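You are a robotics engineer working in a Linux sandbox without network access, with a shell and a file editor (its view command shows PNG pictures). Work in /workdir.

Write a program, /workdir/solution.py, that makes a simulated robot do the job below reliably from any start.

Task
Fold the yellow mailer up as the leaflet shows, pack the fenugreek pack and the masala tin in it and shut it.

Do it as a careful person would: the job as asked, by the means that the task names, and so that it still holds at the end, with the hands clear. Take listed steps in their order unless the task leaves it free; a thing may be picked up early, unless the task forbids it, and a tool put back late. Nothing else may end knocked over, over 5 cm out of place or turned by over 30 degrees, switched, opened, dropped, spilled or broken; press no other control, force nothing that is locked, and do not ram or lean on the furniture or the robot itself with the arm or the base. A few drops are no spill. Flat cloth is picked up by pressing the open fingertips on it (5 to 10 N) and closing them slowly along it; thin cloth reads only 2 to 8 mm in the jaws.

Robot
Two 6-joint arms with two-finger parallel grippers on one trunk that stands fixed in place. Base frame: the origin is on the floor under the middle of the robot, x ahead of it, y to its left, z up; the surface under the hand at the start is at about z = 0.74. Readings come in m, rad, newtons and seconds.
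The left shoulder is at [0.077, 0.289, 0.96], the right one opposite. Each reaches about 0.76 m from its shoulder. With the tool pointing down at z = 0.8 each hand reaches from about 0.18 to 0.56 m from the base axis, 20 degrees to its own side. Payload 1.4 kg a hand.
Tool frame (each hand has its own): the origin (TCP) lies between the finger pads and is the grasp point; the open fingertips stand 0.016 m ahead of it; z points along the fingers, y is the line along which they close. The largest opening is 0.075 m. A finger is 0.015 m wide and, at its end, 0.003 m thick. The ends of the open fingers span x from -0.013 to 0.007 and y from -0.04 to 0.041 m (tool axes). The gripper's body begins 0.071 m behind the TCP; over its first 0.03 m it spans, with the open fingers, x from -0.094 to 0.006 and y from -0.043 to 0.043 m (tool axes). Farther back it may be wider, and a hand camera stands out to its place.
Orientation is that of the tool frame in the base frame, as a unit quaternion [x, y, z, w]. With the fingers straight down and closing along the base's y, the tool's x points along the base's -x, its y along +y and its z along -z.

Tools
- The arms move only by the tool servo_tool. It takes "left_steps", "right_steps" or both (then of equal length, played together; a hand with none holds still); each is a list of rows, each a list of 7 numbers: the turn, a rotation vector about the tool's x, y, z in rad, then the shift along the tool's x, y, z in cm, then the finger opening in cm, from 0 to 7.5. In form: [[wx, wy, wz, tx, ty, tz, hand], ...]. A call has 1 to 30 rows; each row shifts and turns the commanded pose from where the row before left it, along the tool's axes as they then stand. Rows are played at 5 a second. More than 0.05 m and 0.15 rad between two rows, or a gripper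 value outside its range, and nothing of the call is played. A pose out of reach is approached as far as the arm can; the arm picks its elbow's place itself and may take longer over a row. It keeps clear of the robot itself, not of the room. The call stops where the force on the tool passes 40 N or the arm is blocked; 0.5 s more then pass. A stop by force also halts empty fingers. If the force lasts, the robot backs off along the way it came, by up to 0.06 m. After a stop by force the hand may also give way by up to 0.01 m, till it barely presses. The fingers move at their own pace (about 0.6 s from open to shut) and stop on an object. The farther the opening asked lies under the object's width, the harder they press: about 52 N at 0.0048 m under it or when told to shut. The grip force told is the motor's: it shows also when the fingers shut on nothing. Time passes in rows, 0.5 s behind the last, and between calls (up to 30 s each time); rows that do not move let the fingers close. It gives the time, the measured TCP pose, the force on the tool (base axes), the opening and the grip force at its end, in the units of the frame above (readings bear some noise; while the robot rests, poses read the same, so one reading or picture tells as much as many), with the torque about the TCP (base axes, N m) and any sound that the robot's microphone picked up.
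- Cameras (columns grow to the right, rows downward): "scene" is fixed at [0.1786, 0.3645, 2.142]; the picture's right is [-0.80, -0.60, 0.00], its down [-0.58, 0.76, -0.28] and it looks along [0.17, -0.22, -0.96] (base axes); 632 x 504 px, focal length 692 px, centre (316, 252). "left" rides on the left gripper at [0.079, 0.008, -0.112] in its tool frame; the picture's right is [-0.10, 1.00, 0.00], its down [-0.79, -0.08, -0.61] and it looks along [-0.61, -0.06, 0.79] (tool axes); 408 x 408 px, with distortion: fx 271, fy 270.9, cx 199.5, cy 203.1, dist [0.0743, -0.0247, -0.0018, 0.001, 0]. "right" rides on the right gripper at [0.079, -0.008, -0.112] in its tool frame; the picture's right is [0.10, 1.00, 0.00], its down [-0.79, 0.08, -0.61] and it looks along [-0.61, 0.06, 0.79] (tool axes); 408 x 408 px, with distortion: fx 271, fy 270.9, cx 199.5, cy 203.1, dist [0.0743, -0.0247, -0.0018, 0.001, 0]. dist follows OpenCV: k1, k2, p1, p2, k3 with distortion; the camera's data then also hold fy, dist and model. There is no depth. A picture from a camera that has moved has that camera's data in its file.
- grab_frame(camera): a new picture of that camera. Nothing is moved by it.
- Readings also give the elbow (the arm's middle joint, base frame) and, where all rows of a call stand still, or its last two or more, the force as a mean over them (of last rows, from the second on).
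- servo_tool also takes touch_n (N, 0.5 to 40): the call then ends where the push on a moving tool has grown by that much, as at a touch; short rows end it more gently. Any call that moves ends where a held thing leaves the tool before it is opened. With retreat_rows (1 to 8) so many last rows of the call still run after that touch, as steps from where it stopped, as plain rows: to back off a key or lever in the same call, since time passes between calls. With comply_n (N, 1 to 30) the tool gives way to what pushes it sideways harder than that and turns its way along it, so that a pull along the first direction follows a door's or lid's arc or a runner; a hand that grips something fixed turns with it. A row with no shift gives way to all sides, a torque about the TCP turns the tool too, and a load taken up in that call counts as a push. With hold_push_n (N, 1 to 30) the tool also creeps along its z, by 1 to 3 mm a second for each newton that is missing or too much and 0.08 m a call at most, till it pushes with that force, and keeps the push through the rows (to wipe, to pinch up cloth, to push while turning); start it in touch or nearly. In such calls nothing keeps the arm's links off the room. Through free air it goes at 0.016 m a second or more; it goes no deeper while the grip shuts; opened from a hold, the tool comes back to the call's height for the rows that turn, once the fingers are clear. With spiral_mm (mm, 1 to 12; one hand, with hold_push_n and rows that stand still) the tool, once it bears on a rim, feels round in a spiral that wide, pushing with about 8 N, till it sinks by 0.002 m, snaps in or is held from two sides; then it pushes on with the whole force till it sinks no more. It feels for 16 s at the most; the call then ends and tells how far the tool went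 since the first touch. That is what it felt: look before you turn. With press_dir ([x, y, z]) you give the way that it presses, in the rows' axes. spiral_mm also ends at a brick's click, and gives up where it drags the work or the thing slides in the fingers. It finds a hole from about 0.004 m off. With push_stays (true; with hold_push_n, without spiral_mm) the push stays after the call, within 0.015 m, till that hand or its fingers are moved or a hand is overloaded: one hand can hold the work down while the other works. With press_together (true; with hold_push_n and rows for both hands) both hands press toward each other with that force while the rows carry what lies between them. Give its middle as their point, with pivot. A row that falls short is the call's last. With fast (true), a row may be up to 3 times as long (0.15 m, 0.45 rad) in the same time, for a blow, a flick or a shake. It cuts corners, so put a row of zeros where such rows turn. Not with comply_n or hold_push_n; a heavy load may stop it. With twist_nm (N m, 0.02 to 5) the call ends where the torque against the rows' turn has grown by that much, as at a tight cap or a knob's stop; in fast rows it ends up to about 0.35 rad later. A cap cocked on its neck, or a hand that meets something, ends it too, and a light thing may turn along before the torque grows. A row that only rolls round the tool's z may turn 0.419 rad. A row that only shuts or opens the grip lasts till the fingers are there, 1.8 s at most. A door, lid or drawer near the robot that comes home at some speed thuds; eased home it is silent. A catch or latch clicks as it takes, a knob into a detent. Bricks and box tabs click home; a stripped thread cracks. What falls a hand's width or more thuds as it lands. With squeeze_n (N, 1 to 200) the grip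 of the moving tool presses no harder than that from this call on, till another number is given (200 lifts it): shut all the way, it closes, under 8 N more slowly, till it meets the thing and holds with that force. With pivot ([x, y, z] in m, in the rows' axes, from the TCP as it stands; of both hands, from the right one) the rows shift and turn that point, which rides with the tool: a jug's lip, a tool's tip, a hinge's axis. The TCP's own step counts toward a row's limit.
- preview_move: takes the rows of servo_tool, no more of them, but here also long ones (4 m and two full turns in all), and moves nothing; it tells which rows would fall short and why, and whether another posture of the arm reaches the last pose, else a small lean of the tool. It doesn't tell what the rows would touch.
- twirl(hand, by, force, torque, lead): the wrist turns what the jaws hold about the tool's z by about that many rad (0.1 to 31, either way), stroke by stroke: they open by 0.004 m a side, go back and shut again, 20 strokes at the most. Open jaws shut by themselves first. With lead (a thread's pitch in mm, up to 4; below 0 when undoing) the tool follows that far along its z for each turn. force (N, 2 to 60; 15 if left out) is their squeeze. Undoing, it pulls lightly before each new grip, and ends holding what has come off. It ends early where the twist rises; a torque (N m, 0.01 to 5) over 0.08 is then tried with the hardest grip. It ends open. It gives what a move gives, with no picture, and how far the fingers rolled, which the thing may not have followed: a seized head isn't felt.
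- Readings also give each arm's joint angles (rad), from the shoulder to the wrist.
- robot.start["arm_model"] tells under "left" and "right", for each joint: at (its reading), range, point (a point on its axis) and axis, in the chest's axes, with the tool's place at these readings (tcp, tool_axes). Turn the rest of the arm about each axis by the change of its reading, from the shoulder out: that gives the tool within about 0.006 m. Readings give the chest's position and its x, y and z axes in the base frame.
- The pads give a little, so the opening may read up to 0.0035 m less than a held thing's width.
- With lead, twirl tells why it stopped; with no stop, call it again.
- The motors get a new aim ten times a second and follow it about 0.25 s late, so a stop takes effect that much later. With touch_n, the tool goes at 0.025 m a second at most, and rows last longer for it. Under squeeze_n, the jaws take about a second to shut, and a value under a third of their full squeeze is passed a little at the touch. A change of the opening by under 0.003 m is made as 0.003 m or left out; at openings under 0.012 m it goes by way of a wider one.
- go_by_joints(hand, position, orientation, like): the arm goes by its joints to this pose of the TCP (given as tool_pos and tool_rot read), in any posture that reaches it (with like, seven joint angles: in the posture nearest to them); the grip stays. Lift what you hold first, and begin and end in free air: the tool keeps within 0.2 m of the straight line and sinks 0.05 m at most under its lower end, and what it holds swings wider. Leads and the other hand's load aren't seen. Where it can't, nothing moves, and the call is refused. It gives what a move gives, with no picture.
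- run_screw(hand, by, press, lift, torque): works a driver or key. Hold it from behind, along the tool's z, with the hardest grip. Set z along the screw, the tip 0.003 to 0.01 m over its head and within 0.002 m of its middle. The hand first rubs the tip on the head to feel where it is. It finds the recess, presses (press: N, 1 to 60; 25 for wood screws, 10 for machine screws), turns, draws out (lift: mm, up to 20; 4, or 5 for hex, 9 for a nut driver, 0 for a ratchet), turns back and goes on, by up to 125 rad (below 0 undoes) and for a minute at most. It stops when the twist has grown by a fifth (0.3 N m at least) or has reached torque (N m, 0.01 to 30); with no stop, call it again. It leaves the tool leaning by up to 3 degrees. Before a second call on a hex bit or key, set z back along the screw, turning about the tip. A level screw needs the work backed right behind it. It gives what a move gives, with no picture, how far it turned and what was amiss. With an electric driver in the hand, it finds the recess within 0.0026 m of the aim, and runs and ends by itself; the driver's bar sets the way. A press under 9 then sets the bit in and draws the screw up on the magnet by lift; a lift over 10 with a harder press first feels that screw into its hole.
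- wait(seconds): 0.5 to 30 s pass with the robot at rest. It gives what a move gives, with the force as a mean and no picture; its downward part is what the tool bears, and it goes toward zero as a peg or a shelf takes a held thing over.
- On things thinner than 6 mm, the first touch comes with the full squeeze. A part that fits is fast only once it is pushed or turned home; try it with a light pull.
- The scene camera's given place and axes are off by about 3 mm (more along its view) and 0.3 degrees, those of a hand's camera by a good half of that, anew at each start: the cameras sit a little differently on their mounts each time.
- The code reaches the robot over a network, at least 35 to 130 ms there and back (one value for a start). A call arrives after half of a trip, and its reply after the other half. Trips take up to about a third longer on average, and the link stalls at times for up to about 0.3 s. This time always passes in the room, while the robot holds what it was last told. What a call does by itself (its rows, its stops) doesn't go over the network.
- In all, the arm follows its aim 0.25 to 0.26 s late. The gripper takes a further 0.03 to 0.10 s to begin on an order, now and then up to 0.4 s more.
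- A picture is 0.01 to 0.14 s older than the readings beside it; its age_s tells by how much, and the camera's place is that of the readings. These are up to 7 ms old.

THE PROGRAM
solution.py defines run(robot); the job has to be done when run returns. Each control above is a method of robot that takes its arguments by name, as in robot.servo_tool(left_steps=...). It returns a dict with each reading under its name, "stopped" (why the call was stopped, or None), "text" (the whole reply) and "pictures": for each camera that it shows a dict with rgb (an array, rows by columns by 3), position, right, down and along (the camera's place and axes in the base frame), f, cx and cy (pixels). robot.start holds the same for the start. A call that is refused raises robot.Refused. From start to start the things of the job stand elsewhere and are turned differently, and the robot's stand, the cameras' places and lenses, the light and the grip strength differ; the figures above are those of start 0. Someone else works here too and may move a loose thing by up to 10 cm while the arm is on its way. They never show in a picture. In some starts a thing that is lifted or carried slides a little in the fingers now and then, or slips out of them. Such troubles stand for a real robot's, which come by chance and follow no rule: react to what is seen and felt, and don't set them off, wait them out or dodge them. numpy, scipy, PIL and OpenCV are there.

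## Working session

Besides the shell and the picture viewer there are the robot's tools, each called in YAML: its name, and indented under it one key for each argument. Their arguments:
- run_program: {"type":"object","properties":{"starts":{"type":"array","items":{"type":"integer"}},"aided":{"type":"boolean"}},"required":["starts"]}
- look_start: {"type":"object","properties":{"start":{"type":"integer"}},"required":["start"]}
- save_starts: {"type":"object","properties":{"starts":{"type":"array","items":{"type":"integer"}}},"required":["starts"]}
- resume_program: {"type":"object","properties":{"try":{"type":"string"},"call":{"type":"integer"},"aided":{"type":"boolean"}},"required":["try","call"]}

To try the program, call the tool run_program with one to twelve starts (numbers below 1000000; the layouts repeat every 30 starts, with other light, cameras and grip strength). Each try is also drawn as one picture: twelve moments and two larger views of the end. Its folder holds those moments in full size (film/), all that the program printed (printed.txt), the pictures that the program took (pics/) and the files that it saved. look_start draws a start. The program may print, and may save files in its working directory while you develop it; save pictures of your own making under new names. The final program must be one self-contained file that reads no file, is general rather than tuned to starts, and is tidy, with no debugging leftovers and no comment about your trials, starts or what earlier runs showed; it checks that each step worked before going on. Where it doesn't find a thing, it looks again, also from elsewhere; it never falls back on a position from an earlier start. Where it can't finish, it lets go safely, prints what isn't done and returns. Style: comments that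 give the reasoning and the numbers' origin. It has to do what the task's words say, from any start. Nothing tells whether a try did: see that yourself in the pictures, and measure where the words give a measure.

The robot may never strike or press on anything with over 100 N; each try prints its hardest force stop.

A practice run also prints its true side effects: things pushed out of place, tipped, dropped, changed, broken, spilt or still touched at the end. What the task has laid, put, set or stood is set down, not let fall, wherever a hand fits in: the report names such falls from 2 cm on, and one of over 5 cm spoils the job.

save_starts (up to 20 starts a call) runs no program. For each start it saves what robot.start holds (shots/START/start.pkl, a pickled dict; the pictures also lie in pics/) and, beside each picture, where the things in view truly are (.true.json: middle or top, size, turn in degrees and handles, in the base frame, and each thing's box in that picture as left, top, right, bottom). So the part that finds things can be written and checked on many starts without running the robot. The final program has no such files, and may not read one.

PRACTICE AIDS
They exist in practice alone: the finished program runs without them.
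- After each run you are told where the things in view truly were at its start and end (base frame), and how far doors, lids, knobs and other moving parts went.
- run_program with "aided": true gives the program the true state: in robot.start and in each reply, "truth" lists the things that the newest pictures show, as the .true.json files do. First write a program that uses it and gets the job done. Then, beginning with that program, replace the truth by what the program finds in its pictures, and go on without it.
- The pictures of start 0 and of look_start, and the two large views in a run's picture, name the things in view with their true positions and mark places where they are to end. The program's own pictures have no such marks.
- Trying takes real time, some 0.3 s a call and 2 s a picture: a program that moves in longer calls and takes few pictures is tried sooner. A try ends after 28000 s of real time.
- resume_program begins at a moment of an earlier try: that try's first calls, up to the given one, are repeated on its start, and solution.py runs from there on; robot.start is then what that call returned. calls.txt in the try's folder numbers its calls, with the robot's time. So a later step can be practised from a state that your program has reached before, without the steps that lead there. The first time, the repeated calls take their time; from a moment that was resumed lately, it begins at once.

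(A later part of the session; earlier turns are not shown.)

run_program:
  starts: [19,0,10,5,8,13,3,21]
  aided: true

```text
start 19: the program ran to its end; ended at 295 s after 164 calls; force stops 3, the hardest at 43 N; side effects: none; picture: runs/073_start19/film.png
truly, at the start (base frame, m): yellow mailer middle [0.354, 0.083, 0.741], turned -92.0 degrees; fenugreek pack middle [0.507, -0.314, 0.758], turned -88.0 degrees; yellow mailer inside top [0.358, 0.083, 0.743], turned -92.0 degrees; masala tin middle [0.413, -0.318, 0.758], turned -88.0 degrees; yellow mailer front wall middle [0.261, 0.086, 0.741], turned to 0.0 degrees (shut 90.0, open 0.0); yellow mailer right front ear middle [0.258, -0.042, 0.741], turned to -0.0 degrees (shut 90.0, open 0.0); yellow mailer right outer wall middle [0.35, -0.052, 0.741], turned to 0.0 degrees (shut 90.0, open 0.0); yellow mailer left front ear middle [0.266, 0.213, 0.741], turned to -0.0 degrees (shut 90.0, open 0.0); yellow mailer right inner wall middle [0.348, -0.121, 0.741], turned to 0.0 degrees (shut 90.0, open 0.0); yellow mailer right wall top middle [0.349, -0.087, 0.741], turned to 0.0 degrees (shut 90.0, open 0.0); yellow mailer left outer wall middle [0.358, 0.218, 0.741], turned to 0.0 degrees (shut 90.0, open 0.0); yellow mailer back wall middle [0.447, 0.08, 0.741], turned to -0.0 degrees (shut 90.0, open 0.0); bamboo board middle [0.46, -0.316, 0.744], turned -88.0 degrees; yellow mailer right back ear middle [0.442, -0.047, 0.741], turned to 0.0 degrees (shut 90.0, open 0.0); yellow mailer left wall top middle [0.359, 0.253, 0.741], turned to 0.0 degrees (shut 90.0, open 0.0); yellow mailer left back ear middle [0.45, 0.208, 0.741], turned to 0.0 degrees (shut 90.0, open 0.0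)
truly, at the end (base frame, m): yellow mailer middle [0.211, 0.087, 0.742], turned -91.0 degrees; fenugreek pack middle [0.507, -0.314, 0.758], turned -88.0 degrees; yellow mailer inside top [0.215, 0.087, 0.743], turned -91.0 degrees; masala tin middle [0.413, -0.318, 0.758], turned -88.0 degrees; yellow mailer right lid wing middle [0.393, -0.031, 0.757], turned to -0.0 degrees (shut 90.0, open 0.0); yellow mailer right back ear middle [0.3, -0.042, 0.746], turned to 0.0 degrees (shut 90.0, open 0.0); yellow mailer right wall top middle [0.208, -0.083, 0.742], turned to 0.2 degrees (shut 90.0, open 0.0); yellow mailer left inner wall middle [0.214, 0.291, 0.742], turned to -0.0 degrees (shut 90.0, open 0.0); yellow mailer right outer wall middle [0.209, -0.048, 0.742], turned to 0.1 degrees (shut 90.0, open 0.0); yellow mailer right inner wall middle [0.208, -0.117, 0.742], turned to -0.0 degrees (shut 90.0, open 0.0); yellow mailer left wall top middle [0.213, 0.257, 0.742], turned to 0.2 degrees (shut 90.0, open 0.0); yellow mailer left back ear middle [0.304, 0.213, 0.745], turned to -0.4 degrees (shut 90.0, open 0.0); yellow mailer left outer wall middle [0.213, 0.222, 0.742], turned to -0.0 degrees (shut 90.0, open 0.0); yellow mailer lid middle [0.394, 0.084, 0.757], turned to -0.8 degrees (shut 90.0, open 0.0); yellow mailer back wall middle [0.304, 0.086, 0.746], turned to 7.9 degrees (shut 90.0, open 0.0); yellow mailer left lid wing middle [0.397, 0.2, 0.758], turned to 0.3 degrees (shut 90.0, open 0.0)
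truly, parts that move: yellow mailer front wall turns from 90 (shut) to 0 (open) degrees: 0 at the start, 0 to 0.1 on the way, 0 at the end; yellow mailer right front ear turns from 90 (shut) to 0 (open) degrees: -0 at the start, -0 to 0.1 on the way, 0 at the end; yellow mailer right outer wall turns from 90 (shut) to 0 (open) degrees: 0 at the start, 0 to 0.5 on the way, 0.1 at the end; yellow mailer left front ear turns from 90 (shut) to 0 (open) degrees: -0 at the start, -0 to 0.6 on the way, 0.5 at the end; yellow mailer right inner wall turns from 90 (shut) to 0 (open) degrees: 0 at the start, 0 to 0 on the way, -0 at the end; yellow mailer right wall top turns from 90 (shut) to 0 (open) degrees: 0 at the start, 0 to 0.2 on the way, 0.2 at the end; yellow mailer left outer wall turns from 90 (shut) to 0 (open) degrees: 0 at the start, -0.1 to 1.9 on the way, -0 at the end; yellow mailer back wall turns from 90 (shut) to 0 (open) degrees: -0 at the start, -0 to 49.9 on the way, 7.9 at the end

start 0: the program ran to its end; ended at 293 s after 159 calls; force stops 1, the hardest at 41 N; side effects: none; picture: runs/073_start0/film.png
truly, at the start (base frame, m): yellow mailer middle [0.398, 0.166, 0.741], turned -63.0 degrees; fenugreek pack middle [0.498, -0.222, 0.758], turned -40.0 degrees; yellow mailer inside top [0.402, 0.168, 0.743], turned -63.0 degrees; masala tin middle [0.438, -0.294, 0.758], turned -40.0 degrees; yellow mailer front wall middle [0.316, 0.124, 0.741], turned to 0.0 degrees (shut 90.0, open 0.0); yellow mailer right front ear middle [0.374, 0.011, 0.741], turned to -0.0 degrees (shut 90.0, open 0.0); yellow mailer left front ear middle [0.259, 0.238, 0.741], turned to -0.0 degrees (shut 90.0, open 0.0); yellow mailer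 right outer wall middle [0.459, 0.046, 0.741], turned to 0.0 degrees (shut 90.0, open 0.0); yellow mailer left outer wall middle [0.338, 0.287, 0.741], turned to 0.0 degrees (shut 90.0, open 0.0); yellow mailer back wall middle [0.482, 0.208, 0.741], turned to -0.0 degrees (shut 90.0, open 0.0); yellow mailer right wall top middle [0.475, 0.015, 0.741], turned to 0.0 degrees (shut 90.0, open 0.0); yellow mailer left wall top middle [0.322, 0.318, 0.741], turned to 0.0 degrees (shut 90.0, open 0.0); yellow mailer right inner wall middle [0.491, -0.016, 0.741], turned to 0.0 degrees (shut 90.0, open 0.0); yellow mailer right back ear middle [0.538, 0.094, 0.741], turned to 0.0 degrees (shut 90.0, open 0.0); yellow mailer left inner wall middle [0.306, 0.348, 0.741], turned to 0.0 degrees (shut 90.0, open 0.0); yellow mailer left back ear middle [0.423, 0.321, 0.741], turned to 0.0 degrees (shut 90.0, open 0.0)
truly, at the end (base frame, m): yellow mailer middle [0.523, 0.142, 0.742], turned -71.0 degrees; fenugreek pack middle [0.498, -0.222, 0.758], turned -40.0 degrees; yellow mailer inside top [0.527, 0.143, 0.743], turned -71.0 degrees; masala tin middle [0.438, -0.294, 0.758], turned -40.0 degrees; yellow mailer left inner wall middle [0.458, 0.335, 0.742], turned to 0.0 degrees (shut 90.0, open 0.0); yellow mailer left wall top middle [0.469, 0.303, 0.742], turned to 0.4 degrees (shut 90.0, open 0.0); yellow mailer left outer wall middle [0.48, 0.27, 0.742], turned to 0.0 degrees (shut 90.0, open 0.0); yellow mailer left back ear middle [0.569, 0.292, 0.744], turned to 5.0 degrees (shut 90.0, open 0.0); yellow mailer right front ear middle [0.477, -0.008, 0.742], turned to 0.0 degrees (shut 90.0, open 0.0); yellow mailer right inner wall middle [0.588, -0.052, 0.742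], turned to -0.0 degrees (shut 90.0, open 0.0); yellow mailer right wall top middle [0.577, -0.019, 0.742], turned to 0.0 degrees (shut 90.0, open 0.0); yellow mailer right outer wall middle [0.566, 0.014, 0.742], turned to -0.0 degrees (shut 90.0, open 0.0); yellow mailer left front ear middle [0.396, 0.233, 0.742], turned to 0.1 degrees (shut 90.0, open 0.0); yellow mailer left lid wing middle [0.662, 0.31, 0.742], turned to -0.1 degrees (shut 90.0, open 0.0); bamboo board middle [0.468, -0.258, 0.744], turned -40.0 degrees; yellow mailer right back ear middle [0.651, 0.05, 0.742], turned to 0.2 degrees (shut 90.0, open 0.0)
truly, parts that move: yellow mailer front wall turns from 90 (shut) to 0 (open) degrees: 0 at the start, 0 to 0.1 on the way, 0 at the end; yellow mailer right front ear turns from 90 (shut) to 0 (open) degrees: -0 at the start, -0 to -0 on the way, 0 at the end; yellow mailer left front ear turns from 90 (shut) to 0 (open) degrees: -0 at the start, -0 to 0.1 on the way, 0.1 at the end; yellow mailer right outer wall turns from 90 (shut) to 0 (open) degrees: 0 at the start, 0 to 0.1 on the way, -0 at the end; yellow mailer left outer wall turns from 90 (shut) to 0 (open) degrees: 0 at the start, 0 to 0 on the way, 0 at the end; yellow mailer back wall turns from 90 (shut) to 0 (open) degrees: -0 at the start, -0.1 to 11.1 on the way, -0.1 at the end; yellow mailer right wall top turns from 90 (shut) to 0 (open) degrees: 0 at the start, 0 to 0.1 on the way, 0 at the end; yellow mailer left wall top turns from 90 (shut) to 0 (open) degrees: 0 at the start, 0 to 0.6 on the way, 0.4 at the end

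start 10: the program ran to its end; ended at 170 s after 124 calls; force stops 0; side effects: none; picture: runs/073_start10/film.png
truly, at the start (base frame, m): yellow mailer middle [0.498, 0.187, 0.741], turned -65.0 degrees; fenugreek pack middle [0.527, -0.17, 0.758], turned -81.0 degrees; yellow mailer inside top [0.501, 0.188, 0.743], turned -65.0 degrees; masala tin middle [0.434, -0.185, 0.758], turned -81.0 degrees; yellow mailer left inner wall middle [0.411, 0.371, 0.741], turned to 0.0 degrees (shut 90.0, open 0.0); yellow mailer left wall top middle [0.425, 0.34, 0.741], turned to 0.0 degrees (shut 90.0, open 0.0); yellow mailer left front ear middle [0.36, 0.263, 0.741], turned to -0.0 degrees (shut 90.0, open 0.0); yellow mailer left outer wall middle [0.44, 0.309, 0.741], turned to 0.0 degrees (shut 90.0, open 0.0); yellow mailer left back ear middle [0.526, 0.341, 0.741], turned to 0.0 degrees (shut 90.0, open 0.0); bamboo board middle [0.48, -0.177, 0.744], turned -81.0 degrees
truly, at the end (base frame, m): yellow mailer middle [0.512, 0.196, 0.742], turned -78.0 degrees; fenugreek pack middle [0.527, -0.17, 0.758], turned -81.0 degrees; yellow mailer inside top [0.516, 0.197, 0.743], turned -78.0 degrees; masala tin middle [0.434, -0.185, 0.758], turned -81.0 degrees; yellow mailer front wall middle [0.421, 0.176, 0.742], turned to 0.0 degrees (shut 90.0, open 0.0); yellow mailer right front ear middle [0.45, 0.052, 0.742], turned to 0.0 degrees (shut 90.0, open 0.0); yellow mailer left inner wall middle [0.468, 0.396, 0.742], turned to 0.0 degrees (shut 90.0, open 0.0); yellow mailer left wall top middle [0.475, 0.362, 0.742], turned to 0.2 degrees (shut 90.0, open 0.0); yellow mailer left outer wall middle [0.483, 0.328, 0.741], turned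 to -0.0 degrees (shut 90.0, open 0.0); yellow mailer left front ear middle [0.395, 0.301, 0.742], turned to 0.0 degrees (shut 90.0, open 0.0); yellow mailer left back ear middle [0.574, 0.34, 0.745], turned to 6.6 degrees (shut 90.0, open 0.0); yellow mailer right outer wall middle [0.541, 0.065, 0.742], turned to 0.0 degrees (shut 90.0, open 0.0); yellow mailer right wall top middle [0.549, 0.031, 0.742], turned to 0.0 degrees (shut 90.0, open 0.0); yellow mailer right inner wall middle [0.556, -0.003, 0.742], turned to 0.0 degrees (shut 90.0, open 0.0); yellow mailer left lid wing middle [0.668, 0.349, 0.742], turned to -0.0 degrees (shut 90.0, open 0.0); yellow mailer back wall middle [0.603, 0.217, 0.742], turned to 0.0 degrees (shut 90.0, open 0.0)
truly, parts that move: yellow mailer left inner wall turns from 90 (shut) to 0 (open) degrees: 0 at the start, 0 to 0 on the way, 0 at the end; yellow mailer left wall top turns from 90 (shut) to 0 (open) degrees: 0 at the start, 0 to 0.2 on the way, 0.2 at the end; yellow mailer left front ear turns from 90 (shut) to 0 (open) degrees: -0 at the start, -0 to -0 on the way, 0 at the end; yellow mailer left outer wall turns from 90 (shut) to 0 (open) degrees: 0 at the start, 0 to 0.1 on the way, -0 at the end; yellow mailer left back ear turns from 90 (shut) to 0 (open) degrees: 0 at the start, -0.1 to 24.2 on the way, 6.6 at the end; yellow mailer front wall turns from 90 (shut) to 0 (open) degrees: 0 at the start, 0 to 0 on the way, 0 at the end; yellow mailer left lid wing turns from 90 (shut) to 0 (open) degrees: 0 at the start, 0 to 0 on the way, -0 at the end; yellow mailer back wall turns from 90 (shut) to 0 (open) degrees: -0 at the start, -0 to 10 on the way, 0 at the end

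start 5: the program ran to its end; ended at 640 s after 399 calls; force stops 3, the hardest at 44 N; side effects: none; picture: runs/073_start5/film.png
truly, at the start (base frame, m): yellow mailer middle [0.369, 0.042, 0.741], turned -112.0 degrees; fenugreek pack middle [0.512, -0.346, 0.758], turned -109.0 degrees; yellow mailer inside top [0.373, 0.04, 0.743], turned -112.0 degrees; masala tin middle [0.423, -0.316, 0.758], turned -109.0 degrees; yellow mailer front wall middle [0.283, 0.076, 0.741], turned to 0.0 degrees (shut 90.0, open 0.0); yellow mailer right front ear middle [0.237, -0.043, 0.741], turned to -0.0 degrees (shut 90.0, open 0.0); yellow mailer right outer wall middle [0.32, -0.084, 0.741], turned to 0.0 degrees (shut 90.0, open 0.0); yellow mailer left front ear middle [0.331, 0.194, 0.741], turned to -0.0 degrees (shut 90.0, open 0.0); yellow mailer right wall top middle [0.307, -0.116, 0.741], turned to 0.0 degrees (shut 90.0, open 0.0); yellow mailer left outer wall middle [0.419, 0.167, 0.741], turned to 0.0 degrees (shut 90.0, open 0.0); yellow mailer back wall middle [0.456, 0.008, 0.741], turned to -0.0 degrees (shut 90.0, open 0.0); yellow mailer right inner wall middle [0.294, -0.148, 0.741], turned to 0.0 degrees (shut 90.0, open 0.0); yellow mailer right back ear middle [0.408, -0.11, 0.741], turned to 0.0 degrees (shut 90.0, open 0.0); yellow mailer left wall top middle [0.432, 0.2, 0.741], turned to 0.0 degrees (shut 90.0, open 0.0); yellow mailer left back ear middle [0.502, 0.126, 0.741], turned to 0.0 degrees (shut 90.0, open 0.0); yellow mailer left inner wall middle [0.445, 0.232, 0.741], turned to 0.0 degrees (shut 90.0, open 0.0)
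truly, at the end (base frame, m): yellow mailer middle [0.435, 0.178, 0.741], turned -141.0 degrees; fenugreek pack middle [0.512, -0.346, 0.758], turned -108.0 degrees; yellow mailer inside top [0.437, 0.175, 0.743], turned -141.0 degrees; masala tin middle [0.41, -0.386, 0.758], turned -116.0 degrees; yellow mailer right lid wing middle [0.449, -0.022, 0.812], turned to 1.1 degrees (shut 90.0, open 0.0); yellow mailer front wall middle [0.377, 0.248, 0.752], turned to 20.3 degrees (shut 90.0, open 0.0); yellow mailer right front ear middle [0.279, 0.166, 0.752], turned to 1.1 degrees (shut 90.0, open 0.0); yellow mailer right back ear middle [0.391, 0.03, 0.759], turned to 0.0 degrees (shut 90.0, open 0.0); yellow mailer tuck flap middle [0.584, -0.004, 0.86], turned to 0.5 degrees (shut 90.0, open 0.0); bamboo board middle [0.467, -0.332, 0.744], turned -108.0 degrees; yellow mailer lid middle [0.538, 0.052, 0.811], turned to -1.3 degrees (shut 90.0, open 0.0); yellow mailer right outer wall middle [0.33, 0.092, 0.742], turned to 0.2 degrees (shut 90.0, open 0.0); yellow mailer left front ear middle [0.476, 0.328, 0.752], turned to 0.7 degrees (shut 90.0, open 0.0); yellow mailer right wall top middle [0.303, 0.07, 0.742], turned to -0.0 degrees (shut 90.0, open 0.0); yellow mailer right inner wall middle [0.277, 0.048, 0.742], turned to -0.0 degrees (shut 90.0, open 0.0); yellow mailer back wall middle [0.49, 0.11, 0.76], turned to 35.1 degrees (shut 90.0, open 0.0)
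truly, parts that move: yellow mailer front wall turns from 90 (shut) to 0 (open) degrees: 0 at the start, -0.9 to 60.5 on the way, 20.3 at the end; yellow mailer right front ear turns from 90 (shut) to 0 (open) degrees: -0 at the start, -0 to 1.1 on the way, 1.1 at the end; yellow mailer right outer wall turns from 90 (shut) to 0 (open) degrees: 0 at the start, 0 to 2.5 on the way, 0.2 at the end; yellow mailer left front ear turns from 90 (shut) to 0 (open) degrees: -0 at the start, -0 to 1.2 on the way, 0.7 at the end; yellow mailer right wall top turns from 90 (shut) to 0 (open) degrees: 0 at the start, 0 to 0 on the way, -0 at the end; yellow mailer left outer wall turns from 90 (shut) to 0 (open) degrees: 0 at the start, -0.9 to 2.2 on the way, 0.3 at the end; yellow mailer back wall turns from 90 (shut) to 0 (open) degrees: -0 at the start, -0 to 93.8 on the way, 35.1 at the end; yellow mailer right inner wall turns from 90 (shut) to 0 (open) degrees: 0 at the start, 0 to 0 on the way, -0 at the end

start 8: the program ran to its end; ended at 564 s after 312 calls; force stops 7, the hardest at 47 N; side effects: none; picture: runs/073_start8/film.png
truly, at the start (base frame, m): yellow mailer middle [0.437, 0.282, 0.741], turned -67.0 degrees; fenugreek pack middle [0.509, -0.112, 0.758], turned -37.0 degrees; yellow mailer inside top [0.44, 0.283, 0.743], turned -67.0 degrees; masala tin middle [0.452, -0.186, 0.758], turned -37.0 degrees; yellow mailer front wall middle [0.351, 0.246, 0.741], turned to 0.0 degrees (shut 90.0, open 0.0); yellow mailer right front ear middle [0.401, 0.129, 0.741], turned to -0.0 degrees (shut 90.0, open 0.0); yellow mailer left front ear middle [0.303, 0.364, 0.741], turned to -0.0 degrees (shut 90.0, open 0.0); yellow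 mailer right outer wall middle [0.489, 0.157, 0.741], turned to 0.0 degrees (shut 90.0, open 0.0); yellow mailer left outer wall middle [0.385, 0.406, 0.741], turned to 0.0 degrees (shut 90.0, open 0.0); yellow mailer right wall top middle [0.502, 0.125, 0.741], turned to 0.0 degrees (shut 90.0, open 0.0); yellow mailer back wall middle [0.523, 0.318, 0.741], turned to -0.0 degrees (shut 90.0, open 0.0); yellow mailer left wall top middle [0.371, 0.438, 0.741], turned to 0.0 degrees (shut 90.0, open 0.0); yellow mailer right inner wall middle [0.515, 0.093, 0.741], turned to 0.0 degrees (shut 90.0, open 0.0); yellow mailer right back ear middle [0.57, 0.199, 0.741], turned to 0.0 degrees (shut 90.0, open 0.0); yellow t-shirt middle [0.633, -0.39, 0.772], its own corners (two of the hem, then the upper outer ends) [[0.554, -0.395, 0.741], [0.626, -0.387, 0.741], [0.682, -0.489, 0.741], [0.578, -0.313, 0.741]], the middle of its top edge [0.717, -0.413, 0.745], 21% lying open; yellow mailer left inner wall middle [0.358, 0.47, 0.741], turned to 0.0 degrees (shut 90.0, open 0.0)
truly, at the end (base frame, m): yellow mailer middle [0.408, 0.306, 0.742], turned -68.0 degrees; fenugreek pack middle [0.509, -0.112, 0.758], turned -37.0 degrees; yellow mailer inside top [0.412, 0.308, 0.743], turned -68.0 degrees; masala tin middle [0.452, -0.186, 0.758], turned -37.0 degrees; yellow mailer left front ear middle [0.276, 0.39, 0.742], turned to 0.4 degrees (shut 90.0, open 0.0); yellow mailer right inner wall middle [0.484, 0.117, 0.742], turned to -0.0 degrees (shut 90.0, open 0.0); yellow mailer left wall top middle [0.345, 0.464, 0.742], turned to 0.1 degrees (shut 90.0, open 0.0); yellow mailer left inner wall middle [0.333, 0.496, 0.742], turned to 0.0 degrees (shut 90.0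, open 0.0); yellow mailer left outer wall middle [0.358, 0.431, 0.742], turned to 0.0 degrees (shut 90.0, open 0.0); yellow mailer right wall top middle [0.471, 0.148, 0.742], turned to -0.0 degrees (shut 90.0, open 0.0); yellow mailer right front ear middle [0.37, 0.154, 0.743], turned to 1.1 degrees (shut 90.0, open 0.0); yellow mailer right outer wall middle [0.458, 0.181, 0.742], turned to 0.0 degrees (shut 90.0, open 0.0); yellow mailer front wall middle [0.322, 0.272, 0.742], turned to 1.1 degrees (shut 90.0, open 0.0); yellow mailer left back ear middle [0.44, 0.456, 0.76], turned to 0.7 degrees (shut 90.0, open 0.0); yellow mailer right back ear middle [0.535, 0.22, 0.76], turned to 0.3 degrees (shut 90.0, open 0.0); bamboo board middle [0.48, -0.149, 0.744], turned -37.0 degrees
truly, parts that move: yellow mailer front wall turns from 90 (shut) to 0 (open) degrees: 0 at the start, 0 to 12.5 on the way, 1.1 at the end; yellow mailer right front ear turns from 90 (shut) to 0 (open) degrees: -0 at the start, -0 to 1.4 on the way, 1.1 at the end; yellow mailer left front ear turns from 90 (shut) to 0 (open) degrees: -0 at the start, -0 to 0.4 on the way, 0.4 at the end; yellow mailer right outer wall turns from 90 (shut) to 0 (open) degrees: 0 at the start, 0 to 0.1 on the way, 0 at the end; yellow mailer left outer wall turns from 90 (shut) to 0 (open) degrees: 0 at the start, 0 to 0.2 on the way, 0 at the end; yellow mailer right wall top turns from 90 (shut) to 0 (open) degrees: 0 at the start, 0 to 0 on the way, -0 at the end; yellow mailer back wall turns from 90 (shut) to 0 (open) degrees: -0 at the start, -0 to 92.7 on the way, 37.7 at the end; yellow mailer left wall top turns from 90 (shut) to 0 (open) degrees: 0 at the start, 0 to 0.2 on the way, 0.1 at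 the end

start 13: the program ran to its end; ended at 289 s after 178 calls; force stops 2, the hardest at 41 N; side effects: none; picture: runs/073_start13/film.png
truly, at the start (base frame, m): yellow mailer middle [0.293, 0.253, 0.741], turned -91.0 degrees; fenugreek pack middle [0.415, -0.17, 0.758], turned 179.0 degrees; yellow mailer inside top [0.297, 0.253, 0.743], turned -91.0 degrees; masala tin middle [0.416, -0.076, 0.758], turned 179.0 degrees; yellow t-shirt middle [0.533, -0.391, 0.772], its own corners (two of the hem, then the upper outer ends) [[0.454, -0.395, 0.741], [0.526, -0.387, 0.741], [0.582, -0.489, 0.741], [0.478, -0.314, 0.741]], the middle of its top edge [0.617, -0.414, 0.745], 21% lying open; yellow mailer back wall middle [0.386, 0.252, 0.741], turned to -0.0 degrees (shut 90.0, open 0.0); yellow mailer front wall middle [0.2, 0.255, 0.741], turned to 0.0 degrees (shut 90.0, open 0.0); yellow mailer left outer wall middle [0.296, 0.388, 0.741], turned to 0.0 degrees (shut 90.0, open 0.0); yellow mailer right outer wall middle [0.291, 0.118, 0.741], turned to 0.0 degrees (shut 90.0, open 0.0); yellow mailer left back ear middle [0.387, 0.379, 0.741], turned to 0.0 degrees (shut 90.0, open 0.0); yellow mailer left front ear middle [0.204, 0.383, 0.741], turned to -0.0 degrees (shut 90.0, open 0.0); yellow mailer right back ear middle [0.382, 0.124, 0.741], turned to 0.0 degrees (shut 90.0, open 0.0); yellow mailer left wall top middle [0.296, 0.423, 0.741], turned to 0.0 degrees (shut 90.0, open 0.0); yellow mailer right front ear middle [0.199, 0.128, 0.741], turned to -0.0 degrees (shut 90.0, open 0.0); yellow mailer lid middle [0.478, 0.25, 0.741], turned to -0.0 degrees (shut 90.0, open 0.0); yellow mailer right wall top middle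 [0.29, 0.084, 0.741], turned to 0.0 degrees (shut 90.0, open 0.0)
truly, at the end (base frame, m): yellow mailer middle [0.431, 0.327, 0.741], turned -126.0 degrees; fenugreek pack middle [0.415, -0.17, 0.758], turned 179.0 degrees; yellow mailer inside top [0.435, 0.325, 0.743], turned -126.0 degrees; masala tin middle [0.416, -0.076, 0.758], turned 179.0 degrees; yellow mailer right lid wing middle [0.513, 0.125, 0.742], turned to 0.1 degrees (shut 90.0, open 0.0); yellow mailer front wall middle [0.356, 0.382, 0.742], turned to 0.1 degrees (shut 90.0, open 0.0); yellow mailer right back ear middle [0.43, 0.17, 0.742], turned to 0.0 degrees (shut 90.0, open 0.0); yellow mailer left front ear middle [0.432, 0.484, 0.742], turned to 0.1 degrees (shut 90.0, open 0.0); bamboo board middle [0.415, -0.123, 0.744], turned 179.0 degrees; yellow mailer lid middle [0.58, 0.219, 0.742], turned to -0.1 degrees (shut 90.0, open 0.0); yellow mailer right front ear middle [0.282, 0.278, 0.742], turned to 0.6 degrees (shut 90.0, open 0.0); yellow mailer tuck flap middle [0.651, 0.167, 0.742], turned to -0.6 degrees (shut 90.0, open 0.0); yellow mailer right inner wall middle [0.311, 0.162, 0.742], turned to -0.0 degrees (shut 90.0, open 0.0); yellow mailer right wall top middle [0.331, 0.19, 0.742], turned to 0.0 degrees (shut 90.0, open 0.0); yellow mailer left outer wall middle [0.511, 0.436, 0.742], turned to 0.0 degrees (shut 90.0, open 0.0); yellow mailer right outer wall middle [0.352, 0.218, 0.742], turned to 0.0 degrees (shut 90.0, open 0.0)
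truly, parts that move: yellow mailer back wall turns from 90 (shut) to 0 (open) degrees: -0 at the start, -0 to 13 on the way, 0.2 at the end; yellow mailer front wall turns from 90 (shut) to 0 (open) degrees: 0 at the start, 0 to 0.2 on the way, 0.1 at the end; yellow mailer left outer wall turns from 90 (shut) to 0 (open) degrees: 0 at the start, 0 to 0.1 on the way, 0 at the end; yellow mailer right outer wall turns from 90 (shut) to 0 (open) degrees: 0 at the start, 0 to 0.2 on the way, 0 at the end; yellow mailer left back ear turns from 90 (shut) to 0 (open) degrees: 0 at the start, 0 to 9.1 on the way, 0.1 at the end; yellow mailer left front ear turns from 90 (shut) to 0 (open) degrees: -0 at the start, -0 to 0.1 on the way, 0.1 at the end; yellow mailer right back ear turns from 90 (shut) to 0 (open) degrees: 0 at the start, 0 to 6.2 on the way, 0 at the end; yellow mailer left wall top turns from 90 (shut) to 0 (open) degrees: 0 at the start, 0 to 0.2 on the way, 0.1 at the end

start 3: the program ran to its end; ended at 428 s after 249 calls; force stops 4, the hardest at 52 N; side effects: none; picture: runs/073_start3/film.png
truly, at the start (base frame, m): yellow mailer middle [0.4, 0.069, 0.741], turned -68.0 degrees; fenugreek pack middle [0.519, -0.301, 0.758], turned 84.0 degrees; yellow mailer inside top [0.404, 0.071, 0.743], turned -68.0 degrees; masala tin middle [0.612, -0.311, 0.758], turned 84.0 degrees; yellow mailer front wall middle [0.314, 0.035, 0.741], turned to 0.0 degrees (shut 90.0, open 0.0); yellow mailer left front ear middle [0.267, 0.153, 0.741], turned to -0.0 degrees (shut 90.0, open 0.0); yellow mailer left outer wall middle [0.349, 0.195, 0.741], turned to 0.0 degrees (shut 90.0, open 0.0); yellow mailer right front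 ear middle [0.362, -0.083, 0.741], turned to -0.0 degrees (shut 90.0, open 0.0); yellow mailer left wall top middle [0.336, 0.227, 0.741], turned to 0.0 degrees (shut 90.0, open 0.0); yellow mailer back wall middle [0.486, 0.104, 0.741], turned to -0.0 degrees (shut 90.0, open 0.0); yellow mailer right outer wall middle [0.45, -0.056, 0.741], turned to 0.0 degrees (shut 90.0, open 0.0); yellow mailer left inner wall middle [0.324, 0.259, 0.741], turned to 0.0 degrees (shut 90.0, open 0.0); yellow mailer left back ear middle [0.437, 0.222, 0.741], turned to 0.0 degrees (shut 90.0, open 0.0); yellow mailer right wall top middle [0.463, -0.088, 0.741], turned to 0.0 degrees (shut 90.0, open 0.0); yellow mailer right back ear middle [0.532, -0.015, 0.741], turned to 0.0 degrees (shut 90.0, open 0.0); yellow mailer right inner wall middle [0.476, -0.12, 0.741], turned to 0.0 degrees (shut 90.0, open 0.0)
truly, at the end (base frame, m): yellow mailer middle [0.388, 0.163, 0.741], turned -82.0 degrees; fenugreek pack middle [0.519, -0.301, 0.758], turned 84.0 degrees; yellow mailer inside top [0.392, 0.163, 0.743], turned -82.0 degrees; masala tin middle [0.612, -0.311, 0.758], turned 84.0 degrees; yellow mailer left front ear middle [0.284, 0.277, 0.755], turned to 0.1 degrees (shut 90.0, open 0.0); yellow mailer left wall top middle [0.366, 0.331, 0.742], turned to 0.0 degrees (shut 90.0, open 0.0); yellow mailer left inner wall middle [0.361, 0.365, 0.742], turned to -0.0 degrees (shut 90.0, open 0.0); yellow mailer left outer wall middle [0.37, 0.297, 0.742], turned to 0.0 degrees (shut 90.0, open 0.0); yellow mailer left back ear middle [0.456, 0.3, 0.76], turned to -0.3 degrees (shut 90.0, open 0.0); yellow mailer left lid wing middle [0.531, 0.298, 0.818], turned to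 0.0 degrees (shut 90.0, open 0.0); yellow mailer right front ear middle [0.318, 0.025, 0.755], turned to 0.0 degrees (shut 90.0, open 0.0); yellow mailer front wall middle [0.3, 0.151, 0.756], turned to 27.5 degrees (shut 90.0, open 0.0); yellow mailer back wall middle [0.474, 0.174, 0.761], turned to 38.3 degrees (shut 90.0, open 0.0); yellow mailer lid middle [0.545, 0.184, 0.817], turned to -0.7 degrees (shut 90.0, open 0.0); yellow mailer tuck flap middle [0.614, 0.193, 0.871], turned to 0.1 degrees (shut 90.0, open 0.0); yellow mailer right outer wall middle [0.406, 0.029, 0.742], turned to 0.0 degrees (shut 90.0, open 0.0)
truly, parts that move: yellow mailer front wall turns from 90 (shut) to 0 (open) degrees: 0 at the start, 0 to 60.1 on the way, 27.5 at the end; yellow mailer left front ear turns from 90 (shut) to 0 (open) degrees: -0 at the start, -0 to 0.1 on the way, 0.1 at the end; yellow mailer left outer wall turns from 90 (shut) to 0 (open) degrees: 0 at the start, 0 to 0.1 on the way, 0 at the end; yellow mailer right front ear turns from 90 (shut) to 0 (open) degrees: -0 at the start, -0 to -0 on the way, 0 at the end; yellow mailer left wall top turns from 90 (shut) to 0 (open) degrees: 0 at the start, 0 to 0.1 on the way, 0 at the end; yellow mailer back wall turns from 90 (shut) to 0 (open) degrees: -0 at the start, -0 to 93 on the way, 38.3 at the end; yellow mailer right outer wall turns from 90 (shut) to 0 (open) degrees: 0 at the start, 0 to 0.1 on the way, 0 at the end; yellow mailer left inner wall turns from 90 (shut) to 0 (open) degrees: 0 at the start, 0 to 0 on the way, -0 at the end

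start 21: the program ran to its end; ended at 266 s after 156 calls; force stops 1, the hardest at 40 N; side effects: parcel board was pushed out of place; picture: runs/073_start21/film.png
truly, at the start (base frame, m): yellow mailer middle [0.5, 0.269, 0.741], turned -87.0 degrees; fenugreek pack middle [0.585, -0.163, 0.758], turned -146.0 degrees; yellow mailer inside top [0.504, 0.269, 0.743], turned -87.0 degrees; masala tin middle [0.532, -0.085, 0.758], turned -146.0 degrees; yellow mailer front wall middle [0.407, 0.264, 0.741], turned to 0.0 degrees (shut 90.0, open 0.0); yellow mailer right front ear middle [0.415, 0.137, 0.741], turned to -0.0 degrees (shut 90.0, open 0.0); yellow mailer left front ear middle [0.402, 0.391, 0.741], turned to -0.0 degrees (shut 90.0, open 0.0); yellow mailer right outer wall middle [0.507, 0.134, 0.741], turned to 0.0 degrees (shut 90.0, open 0.0); yellow mailer left outer wall middle [0.494, 0.403, 0.741], turned to 0.0 degrees (shut 90.0, open 0.0); yellow mailer right wall top middle [0.508, 0.099, 0.741], turned to 0.0 degrees (shut 90.0, open 0.0); yellow mailer left wall top middle [0.492, 0.438, 0.741], turned to 0.0 degrees (shut 90.0, open 0.0); yellow mailer right inner wall middle [0.51, 0.065, 0.741], turned to 0.0 degrees (shut 90.0, open 0.0); yellow mailer left inner wall middle [0.49, 0.472, 0.741], turned to 0.0 degrees (shut 90.0, open 0.0); yellow mailer back wall middle [0.593, 0.273, 0.741], turned to -0.0 degrees (shut 90.0, open 0.0); yellow mailer right back ear middle [0.598, 0.146, 0.741], turned to 0.0 degrees (shut 90.0, open 0.0); yellow mailer left back ear middle [0.586, 0.4, 0.741], turned to 0.0 degrees (shut 90.0, open 0.0)
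truly, at the end (base frame, m): yellow mailer middle [0.339, 0.269, 0.743], turned -42.0 degrees; fenugreek pack middle [0.578, -0.228, 0.758], turned -160.0 degrees; yellow mailer inside top [0.341, 0.272, 0.744], turned -42.0 degrees; masala tin middle [0.547, -0.139, 0.758], turned -160.0 degrees; yellow mailer right front ear middle [0.372, 0.116, 0.744], turned to 0.0 degrees (shut 90.0, open 0.0); yellow mailer left inner wall middle [0.186, 0.405, 0.743], turned to 0.2 degrees (shut 90.0, open 0.0); yellow mailer left wall top middle [0.212, 0.382, 0.743], turned to 0.3 degrees (shut 90.0, open 0.0); yellow mailer left back ear middle [0.305, 0.423, 0.742], turned to 0.0 degrees (shut 90.0, open 0.0); yellow mailer left outer wall middle [0.238, 0.359, 0.743], turned to 0.2 degrees (shut 90.0, open 0.0); yellow mailer right wall top middle [0.465, 0.156, 0.743], turned to -0.0 degrees (shut 90.0, open 0.0); yellow mailer right inner wall middle [0.491, 0.133, 0.743], turned to -0.0 degrees (shut 90.0, open 0.0); yellow mailer right outer wall middle [0.439, 0.179, 0.743], turned to 0.2 degrees (shut 90.0, open 0.0); yellow mailer left lid wing middle [0.376, 0.484, 0.743], turned to 0.1 degrees (shut 90.0, open 0.0); yellow mailer left front ear middle [0.182, 0.286, 0.744], turned to 0.1 degrees (shut 90.0, open 0.0); yellow mailer front wall middle [0.277, 0.2, 0.744], turned to 0.0 degrees (shut 90.0, open 0.0); yellow mailer back wall middle [0.401, 0.339, 0.742], turned to 1.7 degrees (shut 90.0, open 0.0)
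truly, parts that move: yellow mailer front wall turns from 90 (shut) to 0 (open) degrees: 0 at the start, 0 to 0.1 on the way, 0 at the end; yellow mailer right front ear turns from 90 (shut) to 0 (open) degrees: -0 at the start, -0 to -0 on the way, 0 at the end; yellow mailer left front ear turns from 90 (shut) to 0 (open) degrees: -0 at the start, -0 to 0.1 on the way, 0.1 at the end; yellow mailer right outer wall turns from 90 (shut) to 0 (open) degrees: 0 at the start, 0 to 0.3 on the way, 0.2 at the end; yellow mailer left outer wall turns from 90 (shut) to 0 (open) degrees: 0 at the start, 0 to 0.2 on the way, 0.2 at the end; yellow mailer right wall top turns from 90 (shut) to 0 (open) degrees: 0 at the start, 0 to 0 on the way, -0 at the end; yellow mailer left wall top turns from 90 (shut) to 0 (open) degrees: 0 at the start, -0.1 to 0.3 on the way, 0.3 at the end; yellow mailer right inner wall turns from 90 (shut) to 0 (open) degrees: 0 at the start, -0.1 to 0 on the way, -0 at the end
```

```bash
cd /workdir; for s in 19 0 10 13; do echo "## $s"; grep -v '^plan\|settle' runs/073_start$s/out.txt | cut -c1-140 | head -42; done
```

```text
## 19
9 look l [ 0.3 -0.7  0.6 -1.9  0.9  0.4] 0.93 of 338 [-2.  -0.4  2.6]
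10 look r [ 1.   0.2 -2.  -3.5  2.2  5.1] 0.93 of 292 [ 2.8 -0.3 -1.3]
10 == t=17 [354.  83. -92.] B(-3 6 -0)
-- back wall not lifted 0
 engaged [63.6 69.3] span 70.4
23 l -109 88 4 F 1 2 21 w69 B(-0 2 -0) BW=6
24 l -109 87 9 F 1 3 21 w69 B(-0 2 -0) BW=15
25 l -110 74 13 F 1 4 5 w45 BW=2
TROUBLE the edge slipped [69.  68.6 45. ]
33 == t=62 [344.  82. -88.] B(1 -10 4)
-- back wall not lifted 1
46 r 114 94 2 F -2 3 22 w75 BW=0
 engaged [63.8 63.1 62.7 68.6] span 70.3
50 r 112 88 5 F -2 3 23 w68 B(-1 2 1) BW=7
51 r 111 86 10 F -1 3 22 w68 B(-1 2 1) BW=16 RBE=3
52 r 112 80 15 F -3 1 12 w42 B(0 3 1) BW=2 RBE=1
TROUBLE the edge slipped [68.4 67.8 42.4]
59 == t=103 [318.  71. -97.] B(10 -26 -9)
-- back wall not lifted 2
70 l -110 92 3 F -1 4 24 w74 BW=1
 engaged [63.5 68. ] span 70.3
72 l -110 88 4 F -2 3 22 w68 B(-1 -1 -2) BW=7
73 l -109 87 9 F -2 3 22 w67 B(-1 -1 -2) BW=16
74 l -105 80 17 F -1 4 8 w56 B(2 -11 -2) BW=32 LBE=4
75 l -106 66 23 F -1 4 10 w56 B(3 -18 -2) BW=50
 levered 50 [67.8 67.4 56.2 56.2]
76 l -105 70 27 F -1 2 2 w63 B(3 -18 -2) BW=14 LBE=1
82 look l [ 0.1 -0.3 -0.   0.2 -2.3 -1.7] 0.16 of 355
83 look r [ 0.4 -0.7  0.2  1.6 -0.2  1.9] 0.22 of 281
83 == t=152 [302.  69. -99.] B(4 -16 -2) tilt14
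-- back wall not lifted 3
85 look r [-0.   0.   0.3  1.1 -1.   1. ] 0.46 of 92
86 r 141 55 8 F 3 -1 11 w75 tilt4 BW=4
91 r 115 82 6 F -5 3 22 w75 B(-22 19 2) BW=6
92 !! ['stopped in row 2 (right hand): the force on the tool passed its limit at 42 N (the readings are from after the stop); the commanded 
TROUBLE the right arm was stopped: stopped in row 2 (right hand): the force on the tool passed its limit at 42 N (the readings are from afte
94 r 104 78 39 F 1 -0 -0 w75 B(-22 19 2) BW=9
99 == t=172 [314.  87. -94.] B(-22 19 2)
-- back wall not lifted 4
105 l -111 88 6 F 1 1 7 w75 tilt5 BW=6
106 l -109 88 3 F 0 -0 28 w75 BW=-0
 engaged [72.8] span 70.7
## 0
9 look l [ -0.7   2.6  -2.    1.6 -10.9  -2.9] 0.87 of 224 [-1.5  1.6  1.9]
10 look r [ 0.8 -1.6  0.5 -1.1 -3.1  4. ] 0.93 of 341 [-1.   0.7  5.8]
10 == t=20 [398. 166. -63.] B(-6 1 1)
-- back wall not lifted 0
14 look l [0.4 0.1 0.5 2.  7.6 0.7] 0.72 of 108
 engaged [68.8] span 70.4
20 l 112 88 -2 F 2 3 19 w68 B(0 3 -0) BW=3 RBE=2
21 l 112 88 4 F 1 2 12 w63 B(0 3 -0) BW=11 RBE=8
22 l 111 80 12 F 4 2 8 w44 B(0 2 1) BW=0 RBE=0
TROUBLE the edge slipped [68.4 63.3 44. ]
28 == t=60 [373. 190. -67.] B(-33 -11 -4)
-- back wall not lifted 1
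31 look l [ 0.  -0.2  0.3  4.4  1.9  3. ] 0.48 of 82
38 !! ['stopped in row 2 (left hand): the arm was blocked (hand on something outside); the commanded pose is now the measured one']
TROUBLE the left arm was stopped: stopped in row 2 (left hand): the arm was blocked (hand on something outside); the commanded pose is now t
44 == t=88 [422. 156. -64.] B(50 32 3)
-- back wall not lifted 2
 engaged [62.9 69.6] span 70.4
57 l -117 87 4 F 1 -0 27 w69 BW=2 LBE=3
58 l -116 86 10 F 1 -0 25 w68 BW=10 LBE=9
59 l -115 79 18 F -0 -1 13 w44 BW=0 LBE=0
TROUBLE the edge slipped [68.8 68.4 44.4]
66 == t=132 [415. 157. -63.] B(-4 -6 1)
-- back wall not lifted 3
76 !! ['stopped in row 1 (left hand): the force on the tool passed its limit at 41 N (the readings are from after the stop); the commanded p
TROUBLE the left arm was stopped: stopped in row 1 (left hand): the force on the tool passed its limit at 41 N (the readings are from after 
83 == t=159 [471. 154. -68.] B(28 49 -5)
-- back wall not lifted 4
 engaged [63.3 67.3] span 70.4
97 l -118 85 1 F 1 2 26 w67 BW=3 LBE=3 L=-3
98 l -117 85 7 F 0 3 22 w67 BW=8 LBE=15 L=-9
99 l -116 81 16 F 1 1 11 w43 BW=0 LBE=6 L=0
TROUBLE the edge slipped [67.  66.6 42.9]
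106 == t=205 [451. 153. -62.] B(-7 -19 6)
-- back wall not lifted 5
110 l -141 51 10 F -2 -5 19 w74 LBE=-0
115 l -83 122 3 F 1 4 21 w74 B(38 51 -8) LBE=4
116 !! ['stopped in row 2 (left hand): the arm was blocked (hand on something outside); the commanded pose is now the measured one']
TROUBLE the left arm was stopped: stopped in row 2 (left hand): the arm was blocked (hand on something outside); the commanded pose is now t
123 == t=233 [513. 142. -70.] B(38 50 -8)
-- back wall not lifted 6
126 l -122 82 8 F -3 -7 5 w74 LBE=-0
## 10
8 look l [-0.6  2.1  3.  -0.5 -2.7 -0.1] 0.94 of 264 [0. 0. 0.]
9 look r [-2.5 -0.4  0.1  1.2 -3.  -5.5] 0.97 of 259 [ 1.7  1.1 -1.8]
9 == t=12 [498. 187. -65.] B(2 -8 -1)
-- back wall not lifted 0
11 look l [ 0.3 -0.5 -0.  -1.9  0.9  1.6] 0.78 of 74 [0. 0. 0.]
 engaged [68.5] span 70.4
18 l -112 97 2 F 1 5 20 w68 B(-10 8 -3) BW=6 L=-7
19 l -112 96 8 F 2 5 15 w68 B(-10 8 -3) LBE=20 BW=8 L=-10 TF=-2
20 l -114 80 14 F 2 5 5 w45 B(-10 0 -1) LBE=8 BW=0 L=0 TF=-1
TROUBLE the edge slipped [68.2 67.9 44.8]
26 look l [ 0.2 -0.   0.5  0.3  2.3  2.3] 0.93 of 250 [-1.5  0.7  4.7]
27 == t=41 [479. 192. -61.] B(-13 -15 4)
-- back wall not lifted 1
30 l -133 37 12 F -2 -5 15 w74 LBE=-0
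35 l -105 108 3 F 1 6 18 w74 B(-1 30 -16) LBE=3
36 l -106 107 -4 F 1 6 36 w74 B(-1 30 -16) LBE=4
37 !! ['stopped in row 1 (left hand): the arm was blocked (hand on something outside); the commanded pose is now the measured one']
37 l -104 109 6 F 1 0 7 w65 B(-1 30 -16) LBE=3
TROUBLE the left arm was stopped: stopped in row 1 (left hand): the arm was blocked (hand on something outside); the commanded pose is now t
38 l -115 109 38 F 0 0 -1 w75 B(-1 29 -16) LBE=6
44 == t=60 [504. 206. -77.] B(-1 29 -16)
-- back wall not lifted 2
 engaged [62.9 63.7 68.7] span 70.4
57 l -111 86 3 F 1 5 22 w68 B(0 2 -1) BW=5 L=-6
58 l -110 88 10 F 2 4 19 w68 B(0 2 -1) LBE=23 BW=10 L=-12 TF=-3
59 l -109 83 15 F 0 4 8 w44 B(0 2 -1) BW=0 L=0 TF=-0
TROUBLE the edge slipped [68.3 67.9 44.5]
60 l -125 23 20 F 1 3 0 w69 B(-2 -49 7) LBE=14
67 == t=102 [454. 196. -69.] B(-2 -51 8)
-- back wall not lifted 3
71 l -138 39 11 F -0 -5 16 w75 LBE=-0
76 l -102 109 1 F 0 7 19 w74 B(22 52 -7) LBE=2
77 !! ['stopped in row 2 (left hand): the arm was blocked (hand on something outside); the commanded pose is now the measured one']
77 l -100 115 6 F -0 -0 8 w75 B(22 52 -7) LBE=6
TROUBLE the left arm was stopped: stopped in row 2 (left hand): the arm was blocked (hand on something outside); the commanded pose is now t
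84 == t=126 [510. 194. -75.] B(22 52 -7)
-- back wall not lifted 4
93 !! ['stopped in row 1 (left hand): the arm was blocked (hand on something outside); the commanded pose is now the measured one']
TROUBLE the left arm was stopped: stopped in row 1 (left hand): the arm was blocked (hand on something outside); the commanded pose is now t
100 == t=145 [512. 196. -78.] B(-1 2 -3)
-- back wall not lifted 5
TROUBLE the left arm does not reach there
## 13
8 look l [ -1.1   2.5  -2.    3.7 -20.3  -3.1] 0.96 of 234 [ 1.3 -1.   1.7]
9 look r [-1.4 -1.1  0.  -3.6  3.6 -2.8] 0.90 of 345 [-0.6  0.4  5.6]
9 == t=15 [293. 253. -91.] 
-- back wall not lifted 0
12 look l [ 1.6  1.7 -1.2 10.4 21.2 -3.2] 0.85 of 87
 engaged [61.2 65.5] span 70.4
23 l 114 87 -4 F 3 3 16 w66 BW=4
24 l 115 84 2 F 2 5 14 w65 BW=13 RBE=4
25 l 114 71 10 F 3 4 6 w43 B(-2 -2 0) BW=0 RBE=1
TROUBLE the edge slipped [65.5 64.7 42.9]
31 == t=48 [283. 260. -93.] B(-7 -10 -2)
-- back wall not lifted 1
drag [283. 260. -93.] [310. 240. -93.]
40 == t=65 [293. 257. -94.] B(-16 -18 -1)
 engaged [61.6 64.  63.6 63.2 69. ] span 70.4
TROUBLE the edge slipped [48.4 44.9]
67 == t=110 [313. 258. -99.] B(-2 20 -5)
-- back wall not lifted 2
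68 !! ['stopped in row 25 (left hand): the force on the tool passed its limit at 40 N (the readings are from after the stop); the commanded 
TROUBLE the left arm was stopped: stopped in row 25 (left hand): the force on the tool passed its limit at 40 N (the readings are from after
75 == t=126 [313. 258. -99.] 
-- back wall not lifted 3
TROUBLE the jaws found no edge [62.4 63.6 64.  64.4 64.4 61.6 61.2]
102 == t=168 [295. 254. -96.] B(7 -17 3)
-- back wall not lifted 4
111 !! ['stopped in row 2 (left hand): the force on the tool passed its limit at 41 N (the readings are from after the stop); the commanded 
TROUBLE the left arm was stopped: stopped in row 2 (left hand): the force on the tool passed its limit at 41 N (the readings are from after 
118 == t=191 [ 360.  274. -106.] B(-27 63 -10)
-- back wall not lifted 5
 engaged [63.6 71. ] span 70.4
132 l -118 92 -0 F 0 5 22 w71 B(-20 3 -6) BW=2 LBE=9 L=-3
133 l -119 80 5 F -1 0 20 w45 B(-20 4 -6) BW=1 LBE=0 L=-1
TROUBLE the edge slipped [71.  45.2]
139 == t=227 [ 341.  274. -106.] B(5 -18 0)
-- back wall not lifted 6
148 !! ['stopped in row 2 (left hand): the arm was blocked (hand on something outside); the commanded pose is now the measured one']
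TROUBLE the left arm was stopped: stopped in row 2 (left hand): the arm was blocked (hand on something outside); the commanded pose is now t
155 == t=252 [ 431.  326. -126.] B(-75 71 -20)
-- back wall not lifted 7
 engaged [63.6 64.  71.8] span 70.4
171 l 115 81 1 F -0 5 26 w71 BW=4 RBE=6 L=-5
172 l 115 72 5 F -1 -1 23 w46 B(-0 2 -0) BW=0 RBE=0 L=-0
```

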